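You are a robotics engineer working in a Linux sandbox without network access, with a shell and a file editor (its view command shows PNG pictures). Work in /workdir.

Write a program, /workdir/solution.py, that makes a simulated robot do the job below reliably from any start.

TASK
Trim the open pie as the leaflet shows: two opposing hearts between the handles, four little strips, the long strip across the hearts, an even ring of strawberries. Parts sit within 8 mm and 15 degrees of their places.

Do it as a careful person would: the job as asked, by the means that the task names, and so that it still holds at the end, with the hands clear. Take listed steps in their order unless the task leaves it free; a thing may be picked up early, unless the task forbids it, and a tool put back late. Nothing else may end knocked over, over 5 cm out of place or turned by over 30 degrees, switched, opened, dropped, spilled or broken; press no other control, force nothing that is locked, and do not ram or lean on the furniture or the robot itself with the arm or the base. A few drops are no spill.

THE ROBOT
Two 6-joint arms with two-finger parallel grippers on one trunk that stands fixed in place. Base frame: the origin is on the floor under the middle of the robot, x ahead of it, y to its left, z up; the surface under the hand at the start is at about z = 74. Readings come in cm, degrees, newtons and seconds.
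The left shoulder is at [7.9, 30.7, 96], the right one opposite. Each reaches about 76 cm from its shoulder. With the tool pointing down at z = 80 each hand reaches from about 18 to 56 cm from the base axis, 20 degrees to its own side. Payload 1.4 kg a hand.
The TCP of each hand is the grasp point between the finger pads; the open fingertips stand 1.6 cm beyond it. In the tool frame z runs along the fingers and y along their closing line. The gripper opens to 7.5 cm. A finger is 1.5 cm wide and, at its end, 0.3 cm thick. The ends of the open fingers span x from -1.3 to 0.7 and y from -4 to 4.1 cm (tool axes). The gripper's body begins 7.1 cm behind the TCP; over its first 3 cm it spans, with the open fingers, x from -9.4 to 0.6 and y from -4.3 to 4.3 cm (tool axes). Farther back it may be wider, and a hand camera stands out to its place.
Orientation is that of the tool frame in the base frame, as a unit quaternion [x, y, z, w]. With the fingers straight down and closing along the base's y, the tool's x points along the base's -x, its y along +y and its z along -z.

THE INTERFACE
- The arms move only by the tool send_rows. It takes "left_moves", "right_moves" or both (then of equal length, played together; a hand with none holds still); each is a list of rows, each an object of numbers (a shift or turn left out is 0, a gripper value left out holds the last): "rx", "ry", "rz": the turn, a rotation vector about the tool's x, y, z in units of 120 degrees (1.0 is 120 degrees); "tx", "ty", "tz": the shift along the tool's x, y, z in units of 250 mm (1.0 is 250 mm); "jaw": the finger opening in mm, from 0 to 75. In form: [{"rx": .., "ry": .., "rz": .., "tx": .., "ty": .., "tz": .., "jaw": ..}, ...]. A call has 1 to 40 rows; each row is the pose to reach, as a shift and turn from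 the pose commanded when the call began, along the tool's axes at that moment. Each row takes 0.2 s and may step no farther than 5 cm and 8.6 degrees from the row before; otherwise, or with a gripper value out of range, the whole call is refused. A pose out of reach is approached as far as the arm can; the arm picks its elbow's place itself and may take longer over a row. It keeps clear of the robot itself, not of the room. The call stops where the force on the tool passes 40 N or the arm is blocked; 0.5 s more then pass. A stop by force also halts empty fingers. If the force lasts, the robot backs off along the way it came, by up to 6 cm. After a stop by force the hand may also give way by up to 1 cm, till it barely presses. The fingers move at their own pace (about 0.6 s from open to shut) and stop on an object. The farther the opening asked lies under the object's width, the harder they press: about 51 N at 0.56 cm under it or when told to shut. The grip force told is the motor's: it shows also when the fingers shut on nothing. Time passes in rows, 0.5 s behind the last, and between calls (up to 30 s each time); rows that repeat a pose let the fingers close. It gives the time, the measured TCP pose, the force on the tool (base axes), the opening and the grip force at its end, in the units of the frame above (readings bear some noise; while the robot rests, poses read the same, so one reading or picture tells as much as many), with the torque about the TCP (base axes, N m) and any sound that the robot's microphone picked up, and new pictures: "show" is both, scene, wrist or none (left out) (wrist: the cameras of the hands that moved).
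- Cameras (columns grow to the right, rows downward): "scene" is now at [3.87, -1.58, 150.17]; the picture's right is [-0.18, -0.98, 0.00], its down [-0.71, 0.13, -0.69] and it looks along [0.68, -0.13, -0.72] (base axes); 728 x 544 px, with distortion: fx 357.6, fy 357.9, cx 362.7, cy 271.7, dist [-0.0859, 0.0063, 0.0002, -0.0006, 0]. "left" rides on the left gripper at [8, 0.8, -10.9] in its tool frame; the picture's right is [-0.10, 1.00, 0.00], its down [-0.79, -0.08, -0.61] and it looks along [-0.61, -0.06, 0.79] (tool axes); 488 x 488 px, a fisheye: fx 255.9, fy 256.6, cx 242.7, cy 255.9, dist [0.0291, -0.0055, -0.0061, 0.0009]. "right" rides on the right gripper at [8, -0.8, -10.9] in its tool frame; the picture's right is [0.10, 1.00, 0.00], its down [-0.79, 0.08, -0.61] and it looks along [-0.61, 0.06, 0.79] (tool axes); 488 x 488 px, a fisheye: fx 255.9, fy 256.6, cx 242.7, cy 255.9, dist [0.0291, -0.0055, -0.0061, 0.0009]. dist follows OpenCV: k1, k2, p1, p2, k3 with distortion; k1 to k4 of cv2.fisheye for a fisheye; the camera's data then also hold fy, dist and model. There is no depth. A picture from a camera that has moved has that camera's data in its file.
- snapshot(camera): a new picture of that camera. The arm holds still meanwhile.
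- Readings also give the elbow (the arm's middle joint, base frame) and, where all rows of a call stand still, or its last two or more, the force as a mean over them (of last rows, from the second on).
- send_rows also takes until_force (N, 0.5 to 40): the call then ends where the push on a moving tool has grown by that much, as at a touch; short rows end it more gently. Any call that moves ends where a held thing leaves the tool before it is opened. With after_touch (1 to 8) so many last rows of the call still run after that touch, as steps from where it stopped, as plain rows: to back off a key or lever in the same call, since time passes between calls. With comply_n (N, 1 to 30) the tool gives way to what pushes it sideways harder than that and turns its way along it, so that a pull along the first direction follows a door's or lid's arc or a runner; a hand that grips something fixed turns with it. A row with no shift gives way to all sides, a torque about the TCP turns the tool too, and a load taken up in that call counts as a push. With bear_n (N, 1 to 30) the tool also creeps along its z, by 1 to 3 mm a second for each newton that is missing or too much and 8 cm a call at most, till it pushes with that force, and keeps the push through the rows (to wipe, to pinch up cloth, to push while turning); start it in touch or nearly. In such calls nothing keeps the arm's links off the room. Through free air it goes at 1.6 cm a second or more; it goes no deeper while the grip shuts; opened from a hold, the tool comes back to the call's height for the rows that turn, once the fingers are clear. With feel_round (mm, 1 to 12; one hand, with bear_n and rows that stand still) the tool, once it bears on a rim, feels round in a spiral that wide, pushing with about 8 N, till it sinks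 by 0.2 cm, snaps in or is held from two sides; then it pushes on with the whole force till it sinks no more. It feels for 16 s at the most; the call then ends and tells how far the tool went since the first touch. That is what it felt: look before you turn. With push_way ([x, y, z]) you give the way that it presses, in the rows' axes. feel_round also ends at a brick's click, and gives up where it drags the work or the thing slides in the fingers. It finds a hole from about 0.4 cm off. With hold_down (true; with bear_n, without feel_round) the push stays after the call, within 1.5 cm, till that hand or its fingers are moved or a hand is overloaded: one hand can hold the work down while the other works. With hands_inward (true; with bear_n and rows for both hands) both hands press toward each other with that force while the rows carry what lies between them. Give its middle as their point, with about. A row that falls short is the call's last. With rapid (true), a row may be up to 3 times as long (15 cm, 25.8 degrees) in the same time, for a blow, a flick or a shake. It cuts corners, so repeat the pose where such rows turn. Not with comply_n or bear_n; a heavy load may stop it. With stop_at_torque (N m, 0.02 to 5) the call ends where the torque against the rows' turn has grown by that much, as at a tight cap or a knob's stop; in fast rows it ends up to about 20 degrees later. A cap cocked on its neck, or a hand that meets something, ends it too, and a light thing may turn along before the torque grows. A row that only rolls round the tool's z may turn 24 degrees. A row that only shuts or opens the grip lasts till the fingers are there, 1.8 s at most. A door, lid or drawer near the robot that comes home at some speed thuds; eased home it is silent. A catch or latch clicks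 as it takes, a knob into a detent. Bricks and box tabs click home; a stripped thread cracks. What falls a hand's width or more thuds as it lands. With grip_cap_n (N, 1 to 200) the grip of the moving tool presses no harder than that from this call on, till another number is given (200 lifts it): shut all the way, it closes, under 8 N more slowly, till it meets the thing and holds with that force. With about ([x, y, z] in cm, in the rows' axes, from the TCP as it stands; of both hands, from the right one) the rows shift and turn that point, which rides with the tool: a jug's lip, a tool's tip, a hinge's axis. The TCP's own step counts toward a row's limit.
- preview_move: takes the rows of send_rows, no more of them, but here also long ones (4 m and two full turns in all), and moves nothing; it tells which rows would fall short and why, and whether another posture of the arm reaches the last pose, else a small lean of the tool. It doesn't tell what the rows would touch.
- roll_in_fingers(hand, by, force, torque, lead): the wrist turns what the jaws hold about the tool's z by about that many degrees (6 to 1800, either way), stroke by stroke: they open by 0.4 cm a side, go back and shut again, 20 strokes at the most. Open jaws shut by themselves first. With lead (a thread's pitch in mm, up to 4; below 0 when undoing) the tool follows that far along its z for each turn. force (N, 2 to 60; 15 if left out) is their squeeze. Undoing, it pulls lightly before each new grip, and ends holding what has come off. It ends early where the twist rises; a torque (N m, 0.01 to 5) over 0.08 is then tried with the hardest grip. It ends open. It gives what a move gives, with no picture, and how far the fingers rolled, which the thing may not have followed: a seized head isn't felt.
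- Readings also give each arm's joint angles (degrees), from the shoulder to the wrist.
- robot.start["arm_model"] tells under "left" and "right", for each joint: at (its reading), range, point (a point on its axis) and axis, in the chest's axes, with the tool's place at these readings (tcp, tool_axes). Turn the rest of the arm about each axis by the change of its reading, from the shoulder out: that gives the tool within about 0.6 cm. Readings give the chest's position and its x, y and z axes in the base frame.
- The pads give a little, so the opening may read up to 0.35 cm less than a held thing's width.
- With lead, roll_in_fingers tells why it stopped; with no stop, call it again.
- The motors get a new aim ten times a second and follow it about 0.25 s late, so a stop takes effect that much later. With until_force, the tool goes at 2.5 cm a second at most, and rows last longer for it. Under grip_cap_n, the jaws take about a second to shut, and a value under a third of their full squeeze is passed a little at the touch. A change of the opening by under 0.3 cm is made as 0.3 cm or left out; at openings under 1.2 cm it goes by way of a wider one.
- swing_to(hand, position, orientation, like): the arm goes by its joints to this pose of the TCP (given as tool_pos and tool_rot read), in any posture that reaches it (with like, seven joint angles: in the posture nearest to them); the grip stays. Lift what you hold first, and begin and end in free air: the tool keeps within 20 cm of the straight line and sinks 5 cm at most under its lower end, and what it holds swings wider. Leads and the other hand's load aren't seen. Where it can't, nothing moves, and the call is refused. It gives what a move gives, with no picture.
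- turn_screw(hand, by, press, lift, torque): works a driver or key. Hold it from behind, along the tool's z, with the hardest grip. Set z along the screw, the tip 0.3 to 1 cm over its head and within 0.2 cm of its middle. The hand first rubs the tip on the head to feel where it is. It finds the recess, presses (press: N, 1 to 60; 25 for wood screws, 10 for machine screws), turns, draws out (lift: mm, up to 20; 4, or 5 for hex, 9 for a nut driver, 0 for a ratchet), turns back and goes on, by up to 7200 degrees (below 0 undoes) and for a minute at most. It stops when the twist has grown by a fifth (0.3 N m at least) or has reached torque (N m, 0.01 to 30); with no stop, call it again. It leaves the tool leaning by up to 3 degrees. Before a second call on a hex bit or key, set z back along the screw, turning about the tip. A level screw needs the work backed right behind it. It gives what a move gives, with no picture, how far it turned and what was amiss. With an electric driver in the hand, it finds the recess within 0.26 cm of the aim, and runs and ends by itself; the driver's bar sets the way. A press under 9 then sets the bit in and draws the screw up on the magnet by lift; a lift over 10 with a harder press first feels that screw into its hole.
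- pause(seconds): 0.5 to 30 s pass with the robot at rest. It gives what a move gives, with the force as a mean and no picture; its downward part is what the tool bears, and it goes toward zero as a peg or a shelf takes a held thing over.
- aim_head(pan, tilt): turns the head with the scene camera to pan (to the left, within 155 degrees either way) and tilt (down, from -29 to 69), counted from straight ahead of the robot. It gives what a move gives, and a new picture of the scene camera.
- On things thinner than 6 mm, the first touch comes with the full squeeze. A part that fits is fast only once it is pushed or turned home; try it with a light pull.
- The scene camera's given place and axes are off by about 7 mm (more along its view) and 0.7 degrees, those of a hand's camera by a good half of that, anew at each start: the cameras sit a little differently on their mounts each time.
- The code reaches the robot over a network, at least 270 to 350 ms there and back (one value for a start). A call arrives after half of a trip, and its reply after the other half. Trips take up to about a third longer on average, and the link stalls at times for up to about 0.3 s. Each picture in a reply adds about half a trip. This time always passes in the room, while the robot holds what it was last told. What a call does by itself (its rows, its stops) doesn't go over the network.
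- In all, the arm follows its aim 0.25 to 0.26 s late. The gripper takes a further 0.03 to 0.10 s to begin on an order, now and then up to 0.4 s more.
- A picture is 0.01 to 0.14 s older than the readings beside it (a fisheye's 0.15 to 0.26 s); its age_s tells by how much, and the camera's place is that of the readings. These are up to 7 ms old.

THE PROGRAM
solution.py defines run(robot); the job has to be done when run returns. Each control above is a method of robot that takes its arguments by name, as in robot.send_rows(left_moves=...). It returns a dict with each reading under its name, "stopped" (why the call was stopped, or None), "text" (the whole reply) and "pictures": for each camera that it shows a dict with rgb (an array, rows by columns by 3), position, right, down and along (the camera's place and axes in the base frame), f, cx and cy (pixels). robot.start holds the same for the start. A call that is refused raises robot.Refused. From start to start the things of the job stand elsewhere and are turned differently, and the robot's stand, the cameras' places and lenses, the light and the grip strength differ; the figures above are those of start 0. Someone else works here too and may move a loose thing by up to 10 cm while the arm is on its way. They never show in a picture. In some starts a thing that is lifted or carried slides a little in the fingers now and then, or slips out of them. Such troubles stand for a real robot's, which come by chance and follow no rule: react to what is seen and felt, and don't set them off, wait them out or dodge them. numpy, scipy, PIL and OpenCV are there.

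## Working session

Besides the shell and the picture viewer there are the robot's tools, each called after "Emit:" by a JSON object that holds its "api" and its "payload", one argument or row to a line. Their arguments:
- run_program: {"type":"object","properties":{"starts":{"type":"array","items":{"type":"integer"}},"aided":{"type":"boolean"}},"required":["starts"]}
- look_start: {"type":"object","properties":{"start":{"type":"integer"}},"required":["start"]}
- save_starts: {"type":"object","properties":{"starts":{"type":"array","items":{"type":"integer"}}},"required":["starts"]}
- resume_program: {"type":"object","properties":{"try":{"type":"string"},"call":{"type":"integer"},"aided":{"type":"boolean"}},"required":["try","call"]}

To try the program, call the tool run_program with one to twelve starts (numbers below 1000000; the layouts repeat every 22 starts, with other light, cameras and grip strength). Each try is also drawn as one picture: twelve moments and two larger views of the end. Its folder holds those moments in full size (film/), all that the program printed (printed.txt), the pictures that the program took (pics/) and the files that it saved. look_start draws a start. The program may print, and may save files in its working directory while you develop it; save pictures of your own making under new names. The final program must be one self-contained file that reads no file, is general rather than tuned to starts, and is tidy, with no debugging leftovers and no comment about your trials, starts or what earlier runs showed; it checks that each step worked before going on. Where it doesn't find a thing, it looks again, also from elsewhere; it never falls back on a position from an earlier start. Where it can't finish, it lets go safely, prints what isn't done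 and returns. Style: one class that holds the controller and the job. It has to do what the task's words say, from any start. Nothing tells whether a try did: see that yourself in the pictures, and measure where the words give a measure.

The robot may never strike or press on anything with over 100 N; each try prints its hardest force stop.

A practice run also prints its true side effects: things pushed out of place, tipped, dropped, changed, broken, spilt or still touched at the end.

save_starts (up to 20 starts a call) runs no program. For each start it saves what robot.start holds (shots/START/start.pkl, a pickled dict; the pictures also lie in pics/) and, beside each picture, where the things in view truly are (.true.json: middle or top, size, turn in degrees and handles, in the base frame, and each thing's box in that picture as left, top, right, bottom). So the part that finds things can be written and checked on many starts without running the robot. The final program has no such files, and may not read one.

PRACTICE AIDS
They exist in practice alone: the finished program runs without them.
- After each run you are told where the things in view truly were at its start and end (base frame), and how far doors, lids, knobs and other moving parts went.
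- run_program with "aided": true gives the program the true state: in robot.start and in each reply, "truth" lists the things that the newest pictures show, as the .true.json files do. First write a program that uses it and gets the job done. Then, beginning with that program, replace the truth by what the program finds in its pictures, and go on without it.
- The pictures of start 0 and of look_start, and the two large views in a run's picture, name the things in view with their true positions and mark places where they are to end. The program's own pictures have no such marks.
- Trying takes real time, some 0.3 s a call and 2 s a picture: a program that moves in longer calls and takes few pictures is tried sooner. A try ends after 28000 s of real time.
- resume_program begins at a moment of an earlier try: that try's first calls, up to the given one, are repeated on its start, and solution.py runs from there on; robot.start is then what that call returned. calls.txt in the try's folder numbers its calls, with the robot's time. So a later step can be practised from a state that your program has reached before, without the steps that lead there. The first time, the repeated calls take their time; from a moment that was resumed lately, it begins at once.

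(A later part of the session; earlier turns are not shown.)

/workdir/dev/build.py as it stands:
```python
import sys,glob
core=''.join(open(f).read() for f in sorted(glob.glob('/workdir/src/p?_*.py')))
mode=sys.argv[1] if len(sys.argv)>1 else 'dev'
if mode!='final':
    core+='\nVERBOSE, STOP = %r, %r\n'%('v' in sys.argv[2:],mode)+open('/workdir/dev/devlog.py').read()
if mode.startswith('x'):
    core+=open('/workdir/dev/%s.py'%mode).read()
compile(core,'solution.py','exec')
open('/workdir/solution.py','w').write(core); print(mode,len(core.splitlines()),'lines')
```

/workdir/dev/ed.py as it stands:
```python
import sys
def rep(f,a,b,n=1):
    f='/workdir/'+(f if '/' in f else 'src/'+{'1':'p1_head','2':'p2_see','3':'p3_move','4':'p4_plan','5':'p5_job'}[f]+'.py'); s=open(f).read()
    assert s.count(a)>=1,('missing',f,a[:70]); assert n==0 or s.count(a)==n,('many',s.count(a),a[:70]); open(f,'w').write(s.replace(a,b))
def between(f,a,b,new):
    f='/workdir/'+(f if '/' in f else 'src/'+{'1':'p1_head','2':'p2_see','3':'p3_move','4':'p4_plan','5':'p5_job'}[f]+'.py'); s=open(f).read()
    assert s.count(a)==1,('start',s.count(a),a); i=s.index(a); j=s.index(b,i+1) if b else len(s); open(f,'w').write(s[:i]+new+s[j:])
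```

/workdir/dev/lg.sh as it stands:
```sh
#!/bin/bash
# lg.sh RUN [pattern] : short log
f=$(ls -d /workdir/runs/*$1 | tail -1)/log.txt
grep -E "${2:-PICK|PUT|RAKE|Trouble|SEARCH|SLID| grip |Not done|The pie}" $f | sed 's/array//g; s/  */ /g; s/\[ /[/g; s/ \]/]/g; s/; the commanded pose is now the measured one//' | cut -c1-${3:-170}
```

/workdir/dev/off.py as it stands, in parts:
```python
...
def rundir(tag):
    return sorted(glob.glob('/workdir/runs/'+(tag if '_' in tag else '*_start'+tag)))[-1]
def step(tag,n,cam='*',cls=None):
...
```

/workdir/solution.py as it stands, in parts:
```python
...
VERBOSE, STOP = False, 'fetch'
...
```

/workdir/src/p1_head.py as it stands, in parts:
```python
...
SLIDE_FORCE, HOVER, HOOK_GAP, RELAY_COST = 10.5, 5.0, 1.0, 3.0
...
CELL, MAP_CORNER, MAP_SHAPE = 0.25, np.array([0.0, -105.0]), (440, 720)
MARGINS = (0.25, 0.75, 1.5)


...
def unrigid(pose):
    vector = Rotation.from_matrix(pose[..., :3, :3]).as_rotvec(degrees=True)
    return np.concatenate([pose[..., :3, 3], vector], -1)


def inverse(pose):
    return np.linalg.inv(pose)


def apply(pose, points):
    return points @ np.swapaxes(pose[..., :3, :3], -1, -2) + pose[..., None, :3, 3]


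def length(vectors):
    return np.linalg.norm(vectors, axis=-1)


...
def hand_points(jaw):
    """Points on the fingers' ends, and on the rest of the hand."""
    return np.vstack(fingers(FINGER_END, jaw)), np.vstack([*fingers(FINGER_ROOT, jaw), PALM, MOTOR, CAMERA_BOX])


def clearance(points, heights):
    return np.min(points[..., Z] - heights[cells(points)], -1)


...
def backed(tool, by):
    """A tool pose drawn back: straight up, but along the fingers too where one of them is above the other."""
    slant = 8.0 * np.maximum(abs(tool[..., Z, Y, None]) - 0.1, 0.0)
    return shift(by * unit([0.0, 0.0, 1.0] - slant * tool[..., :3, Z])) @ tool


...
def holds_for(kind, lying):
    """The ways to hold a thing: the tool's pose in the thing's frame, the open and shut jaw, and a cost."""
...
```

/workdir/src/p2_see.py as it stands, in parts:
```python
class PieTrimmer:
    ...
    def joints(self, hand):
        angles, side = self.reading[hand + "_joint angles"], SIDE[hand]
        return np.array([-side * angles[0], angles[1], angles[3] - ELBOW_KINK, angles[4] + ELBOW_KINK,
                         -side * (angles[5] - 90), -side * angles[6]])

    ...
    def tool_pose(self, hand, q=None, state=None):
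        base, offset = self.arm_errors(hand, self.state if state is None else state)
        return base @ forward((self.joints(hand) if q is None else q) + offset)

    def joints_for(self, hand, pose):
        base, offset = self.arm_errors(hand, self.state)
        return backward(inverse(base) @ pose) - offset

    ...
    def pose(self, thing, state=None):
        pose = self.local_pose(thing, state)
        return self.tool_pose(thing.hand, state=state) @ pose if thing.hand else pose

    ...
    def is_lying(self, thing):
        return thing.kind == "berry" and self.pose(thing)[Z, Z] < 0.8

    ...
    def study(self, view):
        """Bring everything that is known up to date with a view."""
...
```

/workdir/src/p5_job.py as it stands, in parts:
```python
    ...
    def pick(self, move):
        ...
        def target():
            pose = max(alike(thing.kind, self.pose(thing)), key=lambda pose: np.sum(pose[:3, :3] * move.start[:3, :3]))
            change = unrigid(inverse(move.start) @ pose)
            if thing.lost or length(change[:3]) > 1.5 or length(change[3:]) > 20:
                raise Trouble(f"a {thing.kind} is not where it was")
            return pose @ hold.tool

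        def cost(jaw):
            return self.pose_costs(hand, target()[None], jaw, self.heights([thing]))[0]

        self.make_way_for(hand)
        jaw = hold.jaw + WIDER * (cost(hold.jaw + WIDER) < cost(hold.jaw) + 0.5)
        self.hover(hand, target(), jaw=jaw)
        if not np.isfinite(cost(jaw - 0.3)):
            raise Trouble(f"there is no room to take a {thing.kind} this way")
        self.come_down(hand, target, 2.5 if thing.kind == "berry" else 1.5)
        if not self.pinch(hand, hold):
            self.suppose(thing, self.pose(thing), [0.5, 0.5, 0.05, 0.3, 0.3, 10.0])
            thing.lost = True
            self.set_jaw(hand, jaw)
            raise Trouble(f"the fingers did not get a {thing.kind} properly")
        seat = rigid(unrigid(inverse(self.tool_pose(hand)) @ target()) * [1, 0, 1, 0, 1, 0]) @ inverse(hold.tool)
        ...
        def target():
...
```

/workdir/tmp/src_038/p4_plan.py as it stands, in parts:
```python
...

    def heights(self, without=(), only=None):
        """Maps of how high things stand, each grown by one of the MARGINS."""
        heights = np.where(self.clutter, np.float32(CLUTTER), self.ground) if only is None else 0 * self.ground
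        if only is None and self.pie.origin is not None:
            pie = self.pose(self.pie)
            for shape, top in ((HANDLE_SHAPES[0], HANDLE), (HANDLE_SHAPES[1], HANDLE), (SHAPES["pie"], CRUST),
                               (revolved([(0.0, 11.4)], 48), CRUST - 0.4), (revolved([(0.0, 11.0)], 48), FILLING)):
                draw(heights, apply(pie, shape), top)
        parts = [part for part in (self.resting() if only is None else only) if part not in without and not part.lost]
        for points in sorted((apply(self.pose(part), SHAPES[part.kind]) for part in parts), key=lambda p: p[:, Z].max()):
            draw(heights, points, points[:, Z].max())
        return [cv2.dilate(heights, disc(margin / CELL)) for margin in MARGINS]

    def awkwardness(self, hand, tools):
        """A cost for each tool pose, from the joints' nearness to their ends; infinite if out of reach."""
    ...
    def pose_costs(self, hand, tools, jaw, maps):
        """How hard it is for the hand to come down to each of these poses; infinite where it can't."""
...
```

Emit:
{"api": "run_program", "payload": {
  "starts": [0,3,9,10,11,16],
  "aided": false
}}

```text
start 0: the program ran to its end; ended at 463 s after 160 calls; force stops 0; side effects: none; picture: runs/040_start0/film.png
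truly, at the start (base frame, cm): thick pastry heart middle [54.6, 26.0, 75.2], turned 99.0 degrees; thick pastry heart middle [51.4, 17.1, 75.2], turned -90.0 degrees; little pastry strip middle [44.4, 29.2, 75.2], turned -12.0 degrees; little pastry strip middle [43.7, 24.5, 75.2], turned -4.0 degrees; little pastry strip middle [42.0, 20.9, 75.2], turned -34.0 degrees; little pastry strip middle [42.4, 15.2, 75.2], turned -4.0 degrees; long pastry strip middle [45.2, 9.7, 75.2], turned -6.0 degrees; hulled strawberry middle [68.6, -54.0, 75.7], turned 51.0 degrees; hulled strawberry middle [37.2, -33.3, 75.7], turned -60.0 degrees; hulled strawberry middle [72.6, -48.3, 75.7], turned 127.0 degrees; hulled strawberry middle [49.0, -51.1, 76.5], turned 86.0 degrees; hulled strawberry middle [28.8, -32.9, 75.7], turned -19.0 degrees; hulled strawberry middle [48.7, -64.0, 75.7], turned 172.0 degrees; hulled strawberry middle [54.9, -43.3, 76.5], turned 178.0 degrees; hulled strawberry middle [71.7, -61.1, 75.7], turned 73.0 degrees; hulled strawberry middle [35.6, -21.1, 75.7], turned -87.0 degrees
truly, at the end (base frame, cm): thick pastry heart middle [54.6, 26.0, 75.2], turned 99.0 degrees; thick pastry heart middle [51.4, 17.1, 75.2], turned -90.0 degrees; little pastry strip middle [44.4, 29.2, 75.2], turned -12.0 degrees; little pastry strip middle [43.7, 24.5, 75.2], turned -4.0 degrees; little pastry strip middle [42.0, 20.9, 75.2], turned -34.0 degrees; little pastry strip middle [42.4, 15.2, 75.2], turned -4.0 degrees; long pastry strip middle [45.2, 9.7, 75.2], turned -6.0 degrees; hulled strawberry middle [68.6, -54.0, 75.7], turned 51.0 degrees; hulled strawberry middle [41.2, -40.9, 75.7], turned 30.0 degrees; hulled strawberry middle [72.6, -48.3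, 75.7], turned 127.0 degrees; hulled strawberry middle [49.0, -51.1, 76.5], turned 86.0 degrees; hulled strawberry middle [28.8, -32.9, 75.7], turned -19.0 degrees; hulled strawberry middle [48.7, -64.0, 75.7], turned 172.0 degrees; hulled strawberry middle [54.9, -43.3, 76.5], turned 178.0 degrees; hulled strawberry middle [71.7, -61.1, 75.7], turned 73.0 degrees; hulled strawberry middle [34.5, -41.0, 75.7], turned -118.0 degrees
Trouble: stopped in row 6 (right hand): the arm was blocked (hand on something outside); the commanded pose is
Trouble: stop
Not done: heart, heart, little strip, little strip, little strip, little strip, long strip, berry, berry, berr
real 349 s, cpu 18 s

start 3: the program ran to its end; ended at 331 s after 111 calls; force stops 0; side effects: none; picture: runs/040_start3/film.png
truly, at the start (base frame, cm): thick pastry heart middle [57.8, 35.4, 75.2], turned -117.0 degrees; thick pastry heart middle [55.0, 27.5, 75.2], turned -101.0 degrees; little pastry strip middle [50.5, 40.6, 75.2], turned -23.0 degrees; little pastry strip middle [48.9, 36.2, 75.2], turned -15.0 degrees; little pastry strip middle [47.4, 31.7, 75.2], turned -23.0 degrees; little pastry strip middle [45.8, 27.3, 75.2], turned -15.0 degrees; long pastry strip middle [45.5, 20.7, 75.2], turned 133.0 degrees; hulled strawberry middle [52.1, -44.5, 76.5], turned -139.0 degrees; hulled strawberry middle [71.8, -39.6, 75.7], turned 129.0 degrees; hulled strawberry middle [64.5, -40.4, 76.5], turned -166.0 degrees; hulled strawberry middle [72.3, -29.7, 75.7], turned -141.0 degrees; hulled strawberry middle [28.1, -29.7, 75.7], turned -14.0 degrees; hulled strawberry middle [49.7, -51.3, 75.7], turned -38.0 degrees; hulled strawberry middle [38.8, -46.8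, 75.7], turned -65.0 degrees; hulled strawberry middle [61.2, -33.6, 76.5], turned -80.0 degrees; hulled strawberry middle [35.5, -38.4, 75.7], turned -142.0 degrees
truly, at the end (base frame, cm): thick pastry heart middle [57.8, 35.4, 75.2], turned -117.0 degrees; thick pastry heart middle [55.0, 27.5, 75.2], turned -101.0 degrees; little pastry strip middle [50.5, 40.6, 75.2], turned -23.0 degrees; little pastry strip middle [48.9, 36.2, 75.2], turned -15.0 degrees; little pastry strip middle [47.4, 31.7, 75.2], turned -23.0 degrees; little pastry strip middle [45.8, 27.3, 75.2], turned -15.0 degrees; long pastry strip middle [45.5, 20.7, 75.2], turned 133.0 degrees; hulled strawberry middle [52.1, -44.5, 76.5], turned -139.0 degrees; hulled strawberry middle [71.8, -39.6, 75.7], turned 129.0 degrees; hulled strawberry middle [64.5, -40.4, 76.5], turned -166.0 degrees; hulled strawberry middle [72.3, -29.7, 75.7], turned -141.0 degrees; hulled strawberry middle [28.1, -29.7, 75.7], turned -14.0 degrees; hulled strawberry middle [49.7, -51.3, 75.7], turned -38.0 degrees; hulled strawberry middle [38.8, -46.8, 75.7], turned -65.0 degrees; hulled strawberry middle [61.2, -33.6, 76.5], turned -80.0 degrees; hulled strawberry middle [35.5, -38.4, 75.7], turned -142.0 degrees
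Trouble: stop
Not done: heart, heart, little strip, little strip, little strip, little strip, long strip, berry, berry, berr
real 245 s, cpu 14 s

start 9: the program ran to its end; ended at 383 s after 133 calls; force stops 0; side effects: none; picture: runs/040_start9/film.png
truly, at the start (base frame, cm): thick pastry heart middle [62.0, 24.7, 75.2], turned -44.0 degrees; thick pastry heart middle [60.8, 15.6, 75.2], turned -79.0 degrees; little pastry strip middle [51.5, 25.9, 75.2], turned -1.0 degrees; little pastry strip middle [51.8, 21.3, 75.2], turned 7.0 degrees; little pastry strip middle [52.1, 16.6, 75.2], turned -1.0 degrees; little pastry strip middle [52.4, 11.9, 75.2], turned 7.0 degrees; long pastry strip middle [56.3, 7.1, 75.2], turned 5.0 degrees; hulled strawberry middle [51.6, -46.4, 76.5], turned -52.0 degrees; hulled strawberry middle [40.9, -40.5, 75.7], turned -170.0 degrees; hulled strawberry middle [38.1, -20.7, 75.7], turned 27.0 degrees; hulled strawberry middle [71.2, -55.3, 75.7], turned 48.0 degrees; hulled strawberry middle [79.3, -40.0, 75.7], turned -17.0 degrees; hulled strawberry middle [40.9, -29.6, 75.7], turned -18.0 degrees; hulled strawberry middle [61.3, -56.4, 76.5], turned -58.0 degrees; hulled strawberry middle [37.6, -58.4, 75.7], turned -76.0 degrees; hulled strawberry middle [43.5, -51.6, 75.2], turned -84.0 degrees
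truly, at the end (base frame, cm): thick pastry heart middle [62.0, 24.7, 75.2], turned -44.0 degrees; thick pastry heart middle [60.8, 15.6, 75.2], turned -79.0 degrees; little pastry strip middle [51.5, 25.9, 75.2], turned -1.0 degrees; little pastry strip middle [51.8, 21.3, 75.2], turned 7.0 degrees; little pastry strip middle [52.1, 16.6, 75.2], turned -1.0 degrees; little pastry strip middle [52.4, 11.9, 75.2], turned 7.0 degrees; long pastry strip middle [56.3, 7.1, 75.2], turned 5.0 degrees; hulled strawberry middle [51.6, -46.4, 76.5], turned -52.0 degrees; hulled strawberry middle [40.9, -40.5, 75.7], turned -170.0 degrees; hulled strawberry middle [34.6, -37.6, 75.7], turned -3.0 degrees; hulled strawberry middle [71.2, -55.3, 75.7], turned 48.0 degrees; hulled strawberry middle [79.3, -40.0, 75.7], turned -17.0 degrees; hulled strawberry middle [34.6, -44.6, 75.7], turned -47.0 degrees; hulled strawberry middle [61.3, -56.4, 76.5], turned -58.0 degrees; hulled strawberry middle [37.6, -58.4, 75.7], turned -76.0 degrees; hulled strawberry middle [43.5, -51.6, 75.2], turned -84.0 degrees
Trouble: stop
Not done: heart, heart, little strip, little strip, little strip, little strip, long strip, berry, berry, berr
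real 289 s, cpu 16 s

start 10: the program ran to its end; ended at 647 s after 231 calls; force stops 0; side effects: none; picture: runs/040_start10/film.png
truly, at the start (base frame, cm): thick pastry heart middle [55.4, 30.2, 75.2], turned -78.0 degrees; thick pastry heart middle [58.4, 22.4, 75.2], turned -62.0 degrees; little pastry strip middle [44.6, 30.6, 75.2], turned -54.0 degrees; little pastry strip middle [46.2, 25.2, 75.2], turned -75.0 degrees; little pastry strip middle [49.7, 20.8, 75.2], turned 16.0 degrees; little pastry strip middle [51.4, 16.3, 75.2], turned 24.0 degrees; long pastry strip middle [56.5, 12.9, 75.2], turned 22.0 degrees; hulled strawberry middle [75.5, -51.5, 75.7], turned 89.0 degrees; hulled strawberry middle [59.7, -60.2, 75.7], turned -48.0 degrees; hulled strawberry middle [78.3, -35.3, 75.7], turned 171.0 degrees; hulled strawberry middle [44.2, -39.7, 75.7], turned 23.0 degrees; hulled strawberry middle [43.9, -47.0, 75.7], turned 147.0 degrees; hulled strawberry middle [49.8, -6.4, 75.7], turned 87.0 degrees; hulled strawberry middle [65.5, -32.2, 76.5], turned 72.0 degrees; hulled strawberry middle [39.3, -21.3, 75.7], turned 168.0 degrees; hulled strawberry middle [46.7, -14.3, 75.7], turned 18.0 degrees
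truly, at the end (base frame, cm): thick pastry heart middle [55.4, 30.2, 75.2], turned -78.0 degrees; thick pastry heart middle [58.4, 22.4, 75.2], turned -62.0 degrees; little pastry strip middle [44.6, 30.6, 75.2], turned -54.0 degrees; little pastry strip middle [46.2, 25.2, 75.2], turned -75.0 degrees; little pastry strip middle [49.7, 20.8, 75.2], turned 16.0 degrees; little pastry strip middle [51.4, 16.3, 75.2], turned 24.0 degrees; long pastry strip middle [56.5, 12.9, 75.2], turned 22.0 degrees; hulled strawberry middle [75.5, -51.5, 75.7], turned 89.0 degrees; hulled strawberry middle [59.7, -60.2, 75.7], turned -48.0 degrees; hulled strawberry middle [78.3, -35.3, 75.7], turned 171.0 degrees; hulled strawberry middle [44.2, -39.7, 75.7], turned 23.0 degrees; hulled strawberry middle [43.9, -47.0, 75.7], turned 147.0 degrees; hulled strawberry middle [34.8, -43.5, 75.7], turned -77.0 degrees; hulled strawberry middle [65.5, -32.2, 76.5], turned 72.0 degrees; hulled strawberry middle [34.8, -33.1, 75.7], turned 152.0 degrees; hulled strawberry middle [48.8, -43.4, 75.7], turned -12.0 degrees
Trouble: stopped in row 8 (left hand): the arm was blocked (hand on something outside); the commanded pose is 
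Trouble: stopped in row 8 (left hand): the arm was blocked (hand on something outside); the commanded pose is 
Trouble: stop
Not done: heart, heart, little strip, little strip, little strip, little strip, long strip, berry, berry, berr
real 480 s, cpu 22 s

start 11: the program ran to its end; ended at 404 s after 138 calls; force stops 0; side effects: none; picture: runs/040_start11/film.png
truly, at the start (base frame, cm): thick pastry heart middle [54.9, 36.0, 75.2], turned -93.0 degrees; thick pastry heart middle [55.7, 27.7, 75.2], turned -77.0 degrees; little pastry strip middle [46.1, 37.7, 75.2], turned 1.0 degrees; little pastry strip middle [46.5, 33.1, 75.2], turned 9.0 degrees; little pastry strip middle [46.9, 28.4, 75.2], turned 1.0 degrees; little pastry strip middle [47.3, 23.7, 75.2], turned 9.0 degrees; long pastry strip middle [51.4, 19.0, 75.2], turned 7.0 degrees; hulled strawberry middle [39.1, -42.9, 75.7], turned -18.0 degrees; hulled strawberry middle [77.0, -25.7, 75.7], turned -34.0 degrees; hulled strawberry middle [54.9, -35.2, 76.5], turned 167.0 degrees; hulled strawberry middle [69.7, -52.0, 75.2], turned 163.0 degrees; hulled strawberry middle [66.8, -32.5, 76.5], turned 36.0 degrees; hulled strawberry middle [55.5, -25.5, 76.5], turned -131.0 degrees; hulled strawberry middle [47.0, -40.6, 75.7], turned 65.0 degrees; hulled strawberry middle [78.6, -32.0, 75.7], turned 24.0 degrees; hulled strawberry middle [59.1, -53.1, 75.7], turned 180.0 degrees
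truly, at the end (base frame, cm): thick pastry heart middle [54.9, 36.0, 75.2], turned -93.0 degrees; thick pastry heart middle [55.7, 27.7, 75.2], turned -77.0 degrees; little pastry strip middle [46.1, 37.7, 75.2], turned 1.0 degrees; little pastry strip middle [46.5, 33.1, 75.2], turned 9.0 degrees; little pastry strip middle [46.9, 28.4, 75.2], turned 1.0 degrees; little pastry strip middle [47.3, 23.7, 75.2], turned 9.0 degrees; long pastry strip middle [51.4, 19.0, 75.2], turned 7.0 degrees; hulled strawberry middle [39.1, -42.9, 75.7], turned -18.0 degrees; hulled strawberry middle [77.0, -25.7, 75.7], turned -34.0 degrees; hulled strawberry middle [54.9, -35.2, 76.5], turned 167.0 degrees; hulled strawberry middle [69.7, -52.0, 75.2], turned 163.0 degrees; hulled strawberry middle [66.8, -32.5, 76.5], turned 36.0 degrees; hulled strawberry middle [55.5, -25.5, 76.5], turned -131.0 degrees; hulled strawberry middle [47.0, -40.6, 75.7], turned 65.0 degrees; hulled strawberry middle [78.6, -32.0, 75.7], turned 24.0 degrees; hulled strawberry middle [59.1, -53.1, 75.7], turned 180.0 degrees
Trouble: stop
Not done: heart, heart, little strip, little strip, little strip, little strip, long strip, berry, berry, berr
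real 302 s, cpu 14 s

start 16: the program ran to its end; ended at 384 s after 136 calls; force stops 0; side effects: none; picture: runs/040_start16/film.png
truly, at the start (base frame, cm): thick pastry heart middle [50.8, 25.1, 75.2], turned -91.0 degrees; thick pastry heart middle [53.0, 14.7, 75.2], turned -17.0 degrees; little pastry strip middle [42.0, 26.5, 75.2], turned 3.0 degrees; little pastry strip middle [42.5, 21.8, 75.2], turned 11.0 degrees; little pastry strip middle [43.1, 17.1, 75.2], turned 3.0 degrees; little pastry strip middle [43.7, 12.5, 75.2], turned 11.0 degrees; long pastry strip middle [47.9, 8.0, 75.2], turned 9.0 degrees; hulled strawberry middle [74.7, -52.1, 75.2], turned 109.0 degrees; hulled strawberry middle [75.4, -44.2, 75.2], turned 135.0 degrees; hulled strawberry middle [35.3, -27.3, 75.7], turned 89.0 degrees; hulled strawberry middle [65.6, -49.9, 76.5], turned 128.0 degrees; hulled strawberry middle [51.0, -52.9, 75.9], turned -112.0 degrees; hulled strawberry middle [71.8, -33.0, 75.2], turned 169.0 degrees; hulled strawberry middle [35.7, -53.6, 75.7], turned -28.0 degrees; hulled strawberry middle [69.4, -57.3, 76.5], turned -18.0 degrees; hulled strawberry middle [62.5, -44.0, 76.5], turned -104.0 degrees
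truly, at the end (base frame, cm): thick pastry heart middle [50.8, 25.1, 75.2], turned -91.0 degrees; thick pastry heart middle [53.0, 14.7, 75.2], turned -17.0 degrees; little pastry strip middle [42.0, 26.5, 75.2], turned 3.0 degrees; little pastry strip middle [42.5, 21.8, 75.2], turned 11.0 degrees; little pastry strip middle [43.1, 17.1, 75.2], turned 3.0 degrees; little pastry strip middle [43.7, 12.5, 75.2], turned 11.0 degrees; long pastry strip middle [47.9, 8.0, 75.2], turned 9.0 degrees; hulled strawberry middle [74.7, -52.1, 75.2], turned 109.0 degrees; hulled strawberry middle [75.4, -44.2, 75.2], turned 135.0 degrees; hulled strawberry middle [36.5, -37.9, 75.7], turned 60.0 degrees; hulled strawberry middle [65.6, -49.9, 76.5], turned 128.0 degrees; hulled strawberry middle [51.0, -52.9, 75.9], turned -112.0 degrees; hulled strawberry middle [71.8, -33.0, 75.2], turned 169.0 degrees; hulled strawberry middle [35.7, -53.6, 75.7], turned -28.0 degrees; hulled strawberry middle [69.4, -57.3, 76.5], turned -18.0 degrees; hulled strawberry middle [62.5, -44.0, 76.5], turned -104.0 degrees
Trouble: stop
Not done: heart, heart, little strip, little strip, little strip, little strip, long strip, berry, berry, berr
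real 291 s, cpu 17 s
```

```bash
cd /workdir && cat > dev/sl.sh <<'EOF'
#!/bin/bash
for d in /workdir/runs/$1_start*; do s=${d##*start}; echo -n "$s: "; /workdir/dev/lg.sh $1_start$s "SLIDE|SURVEYED|STOPPED" 90 | awk '{$1="";$2="";print}' | tr '\n' ';' | sed 's/ 7[34]\.[0-9]*\]/]/g; s/SURVEYED//g; s/False//g; s/  */ /g; s/\(\.[0-9]\)[0-9]*/\1/g; s/SLIDE \([-0-9.]*\) [^;]*;/>\1/g; s/STOPPED[^;]*;/STOP/g' | cut -c1-400; echo; done
EOF
chmod +x dev/sl.sh; dev/sl.sh 040; for s in 0 10; do grep -B4 -A1 STOPPED runs/040_start$s/log.txt | sed 's/array//g; s/  */ /g; s/[][(),]//g' | cut -c1-170; done
```

```text
0:  [61.4 -14.8] 89.6 ; >-20.0 [55.2 -15.0] 88.0 ; >-14.0 [49.6 -15.0] 89.7 ; >-8.0 STOP [42.9 -15.2] 92.2 ; >17.5 [60.1 -14.5] 91.9 ;

10:  [66.3 -10.9] 88.8 ; >-25.0 STOP [62.5 -10.8] 87.5 ; >-21.0 STOP [57.1 -10.6] 86.0 ; >-16.0 [46.3 -10.0] 86.5 ; >-5.0 [42.3 -9.9] 88.0 ; >22.9 [48.9 -10.1] 88.8 ; >16.3 [63.4 -10.3] 89.3 ;

11:  [66.1 -4.4] 89.9 ; >-22.0 [60.5 -4.4] 90.0 ; >-16.0 [51.4 -4.5] 89.2 ; >-7.0 [45.7 -4.5] 90.4 ; >19.3 [64.7 -4.3] 90.6 ;

16:  [62.5 -14.2] 89.8 ; >-21.0 [56.4 -14.3] 87.9 ; >-15.0 [44.2 -14.2] 91.3 ; >17.2 [61.5 -13.8] 91.6 ;

3:  [60.8 -6.2] 88.4 ; >-18.0 [53.0 -5.9] 87.7 ; >-10.0 [44.6 -5.7] 88.8 ; >15.2 [59.8 -5.9] 88.6 ;

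9:  [61.3 -14.7] 89.4 ; >-20.0 [55.9 -14.7] 89.0 ; >-14.0 [44.8 -14.6] 90.1 ; >15.4 [59.3 -14.5] 90.0 ;

103 313.6 loaded 51.28 -0.74 78.39 -2.1 1.  2.  6.  4.7 -0.9 -8.8 0.  -0.2  51.5  -29.63 78.37  0.8 1.3 2.9 8.7 -1.5 0.5 -9.2 1.2 -0. 
104 315.9 loaded 49.4  -0.8  78.48 -2.1 1.4 2.  6.1 4.9 -1.1 -9.4 0.  -0.3  49.81 -29.57 78.31  0.7 1.7 3.  9.9 -1.5 0.3 -10.5 1.2 -0.3
105 318.3 loaded 47.5  -0.79 78.52 -2.2 1.6 2.  6.1 4.4 -1.2 -9.3 0.2 -0.5  48.23 -29.56 78.38  0.7 1.6 2.8 10.9 -1.6 0.7 -10.5 1.2 -0.1
106 320.8 loaded 45.89 -0.84 78.56 -2.2 1.4 2.5 5.9 4.9 -1.2 -9.3 0.3 -0.6  46.62 -29.54 78.48  0.2 1.8 3.2 11.4 -1.4 0.6 -10.5 1.2 -0.3
107 323.3 STOPPED stopped in row 6 right hand: the arm was blocked hand on something outside; the commanded pose is now the measured one
Trouble: stopped in row 6 right hand: the arm was blocked hand on something outside; the commanded pose is now the measured one
 78 238.2 loaded 68.73 3.22 79.29 -2.  1.6 1.6 8.9 2.6 -0.7 -9.8 0.2 -0.7  68.75 -25.45 78.51  0.9 0.8 2.3 8.3 -1.2 0.3 -9.5 0.2 -0.1
 79 240.2 loaded 68.32 3.22 79.24 -2.  1.6 2.2 9.4 2.9 -1.  -10.5 0.4 -0.9  68.18 -25.51 78.45  1.  1.2 2.5 8.8 -1.3 0.4 -10.5 0.2 -0.3
 80 242.2 loaded 67.61 3.14 79.29 -1.8 1.7 2.1 9.1 2.7 -0.4 -10.5 0.7 -0.8  67.38 -25.44 78.53  0.9 1.5 1.9 9.1 -1.7 0.4 -10.5 0.4 -0.2
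 81 244.4 loaded 66.6  3.25 79.42 -1.7 1.6 2.5 9.2 2.6 -1.  -10.5 1.1 -0.9  66.25 -25.47 78.68  1.  1.4 2.5 9.1 -1.7 0.5 -10.5 0.4 -0.4
 82 247.4 STOPPED stopped in row 8 left hand: the arm was blocked hand on something outside; the commanded pose is now the measured one
Trouble: stopped in row 8 left hand: the arm was blocked hand on something outside; the commanded pose is now the measured one
--
108 318.8 loaded 66.21 2.92 78.68 -1.8 1.3 1.3 8.3 2.5 -1.  -8.5 0.3 -0.4  64.79 -25.55 78.24  0.8 0.8 1.6 7.5 -1.2 0.3 -8.  0.1 -0. 
109 320.8 loaded 65.56 2.92 78.72 -1.9 1.2 2.  8.  2.6 -1.1 -9.5 0.6 -0.4  63.99 -25.49 78.41  0.9 1.2 1.8 7.8 -1.2 0.3 -8.8 0.3 -0. 
110 323.1 loaded 64.31 2.89 78.67 -1.8 1.5 2.1 8.9 2.9 -0.7 -10.5 0.9 -0.4  62.76 -25.57 78.4   1.  1.4 2.2 8.1 -1.1 0.3 -9.4 0.4 -0.3
111 325.5 loaded 62.66 3.09 78.85 -1.7 1.6 2.2 9.1 2.6 -0.9 -10.4 1.3 -0.3  61.08 -25.41 78.52  1.2 1.5 2.6 8.6 -1.9 0.5 -9.9 0.7 -0.3
112 328.4 STOPPED stopped in row 8 left hand: the arm was blocked hand on something outside; the commanded pose is now the measured one
Trouble: stopped in row 8 left hand: the arm was blocked hand on something outside; the commanded pose is now the measured one
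```

```bash
cd /workdir && grep -B3 "no room" runs/038_start16/log.txt | sed 's/array//g; s/  */ /g' | cut -c1-200; cat > tmp/nr.py <<'EOF'
import sys,re; sys.path.insert(0,'/workdir/dev')
from off import *
L=open(rundir('038_start16')+'/log.txt').read().splitlines()
for i,l in enumerate(L):
    if 'no room' in l:
        j=max(k for k in range(i) if 'PICK' in L[k]); n=int(L[i-1].split()[0]); name=L[j].split()[3]; hand=L[j].split()[4]
        c,v=step('038_start16',n); c.study(v); t=c.parts[int(re.sub(r'\D','',name))]
        maps=c.heights([t]); pose=c.pose(t); q=c.joints(hand)
        best=min(holds_for('berry',c.is_lying(t)),key=lambda h:length(unrigid(inverse(backed(pose@h.tool,HOVER))@c.tool_pose(hand))*[3,3,3,1,1,1]))
        tool=pose@best.tool; ends,body=(apply(tool,p) for p in hand_points(best.jaw-0.3))
        print(name,hand,'awk',c.awkwardness(hand,tool[None]),[c.awkwardness(hand,backed(tool[None],b)) for b in (2.5,5)],'ends',clearance(ends,maps[0]).round(2),'body',clearance(body,maps[2]).round(2),c.joints_for(hand,tool).round(1))
EOF
python tmp/nr.py
```

```text
443 1152.8 PUT berry16 seen [ 34.53 -40.58 75.21] yaw 16 lying off [ 0.03 -0.08 0. ] true [33.2, -41.4, 75.2] yaw 109.0 tilt 106
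443 1152.8 PICK berry16 right cost 4.4 at [ 34.53 -40.58 75.21] lying to [ 45. -51. 75.95] tilt 34/52 slant 0.00 w 2.79 jaw 3.5 q [-12. 59. 71. 80. 16. -19.]
444 1156.8 look right pick 0.1s cam [ 0.05 0.09 0.05 -0.22 -0.24 0.04] seen 11 
Trouble: there is no room to take a berry this way
--
462 1193.3 PUT berry16 seen [ 34.39 -40.45 75.21] yaw 15 lying off [-0.11 0.05 0. ] true [33.0, -41.2, 75.2] yaw 109.0 tilt 106
462 1193.3 PICK berry16 right cost 6.1 at [ 34.39 -40.45 75.21] lying to [ 59. -40.5 76.75] tilt 30/56 slant 0.00 w 2.79 jaw 3.5 q [-12. 55. 76. 76. 14. -20.]
463 1200.2 look right pick 0.1s cam [ 0.02 0.04 0. -0.17 -0.11 0.13] seen 11 
Trouble: there is no room to take a berry this way
--
505 1300.9 PUT berry16 seen [36.19 -8.38 79.99] yaw -27 off [-0.04 0.1 -0.01] miss 8 0.11 0 true [34.8, -9.3, 80.0] yaw 95.0 tilt 0
505 1300.9 PICK berry13 right cost 13.1 at [ 76.89 -43.47 75.24] lying to [45. 22.5 76.01] tilt 51/50 slant -0.00 w 2.79 jaw 3.5 q [-14. 88. 7. 33. -8. -2.]
507 1311.8 look right pick 0.2s cam [ 0.05 -0.37 -0.24 0.76 -0.14 0.35] seen 2 
Trouble: there is no room to take a berry this way
berry16 right awk [0.59] [array([0.59]), array([0.59])] ends 0.57 body -3.19 [-11.4  58.5  71.6  80.5  15.8 -19.7]
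berry16 right awk [0.46] [array([0.46]), array([0.46])] ends 0.58 body -2.3 [-11.9  54.5  76.8  75.5  14.2 -20.7]
berry13 right awk [inf] [array([inf]), array([inf])] ends 0.59 body 0.71 [-13.6  88.    6.7  33.3  -7.7  -2.6]
```

```bash
cd /workdir && python - <<'EOF'
import sys
sys.path.insert(0,'dev')
from ed import *
rep('5','''        def cost(jaw):
            return self.pose_costs(hand, target()[None], jaw, self.heights([thing]))[0]
''','''        def cost(jaw, margins=MARGINS):
            return self.pose_costs(hand, target()[None], jaw, self.heights([thing], margins=margins))[0]
''')
rep('5','if not np.isfinite(cost(jaw - 0.3)):','if not np.isfinite(cost(jaw - 0.3, LEAST_MARGINS)):')
rep('4','''    def heights(self, without=(), only=None):
        """Maps of how high things stand, each grown by one of the MARGINS."""''','''    def heights(self, without=(), only=None, margins=MARGINS):
        """Maps of how high things stand, each grown by one of the margins."""''')
rep('4','for margin in MARGINS]','for margin in margins]')
rep('1','MARGINS = (0.25, 0.75, 1.5)\n','MARGINS, LEAST_MARGINS = (0.25, 0.75, 1.5), (0.25, 0.75, 1.0)\n')
EOF
python dev/build.py dev
```

```text
dev 1823 lines
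```

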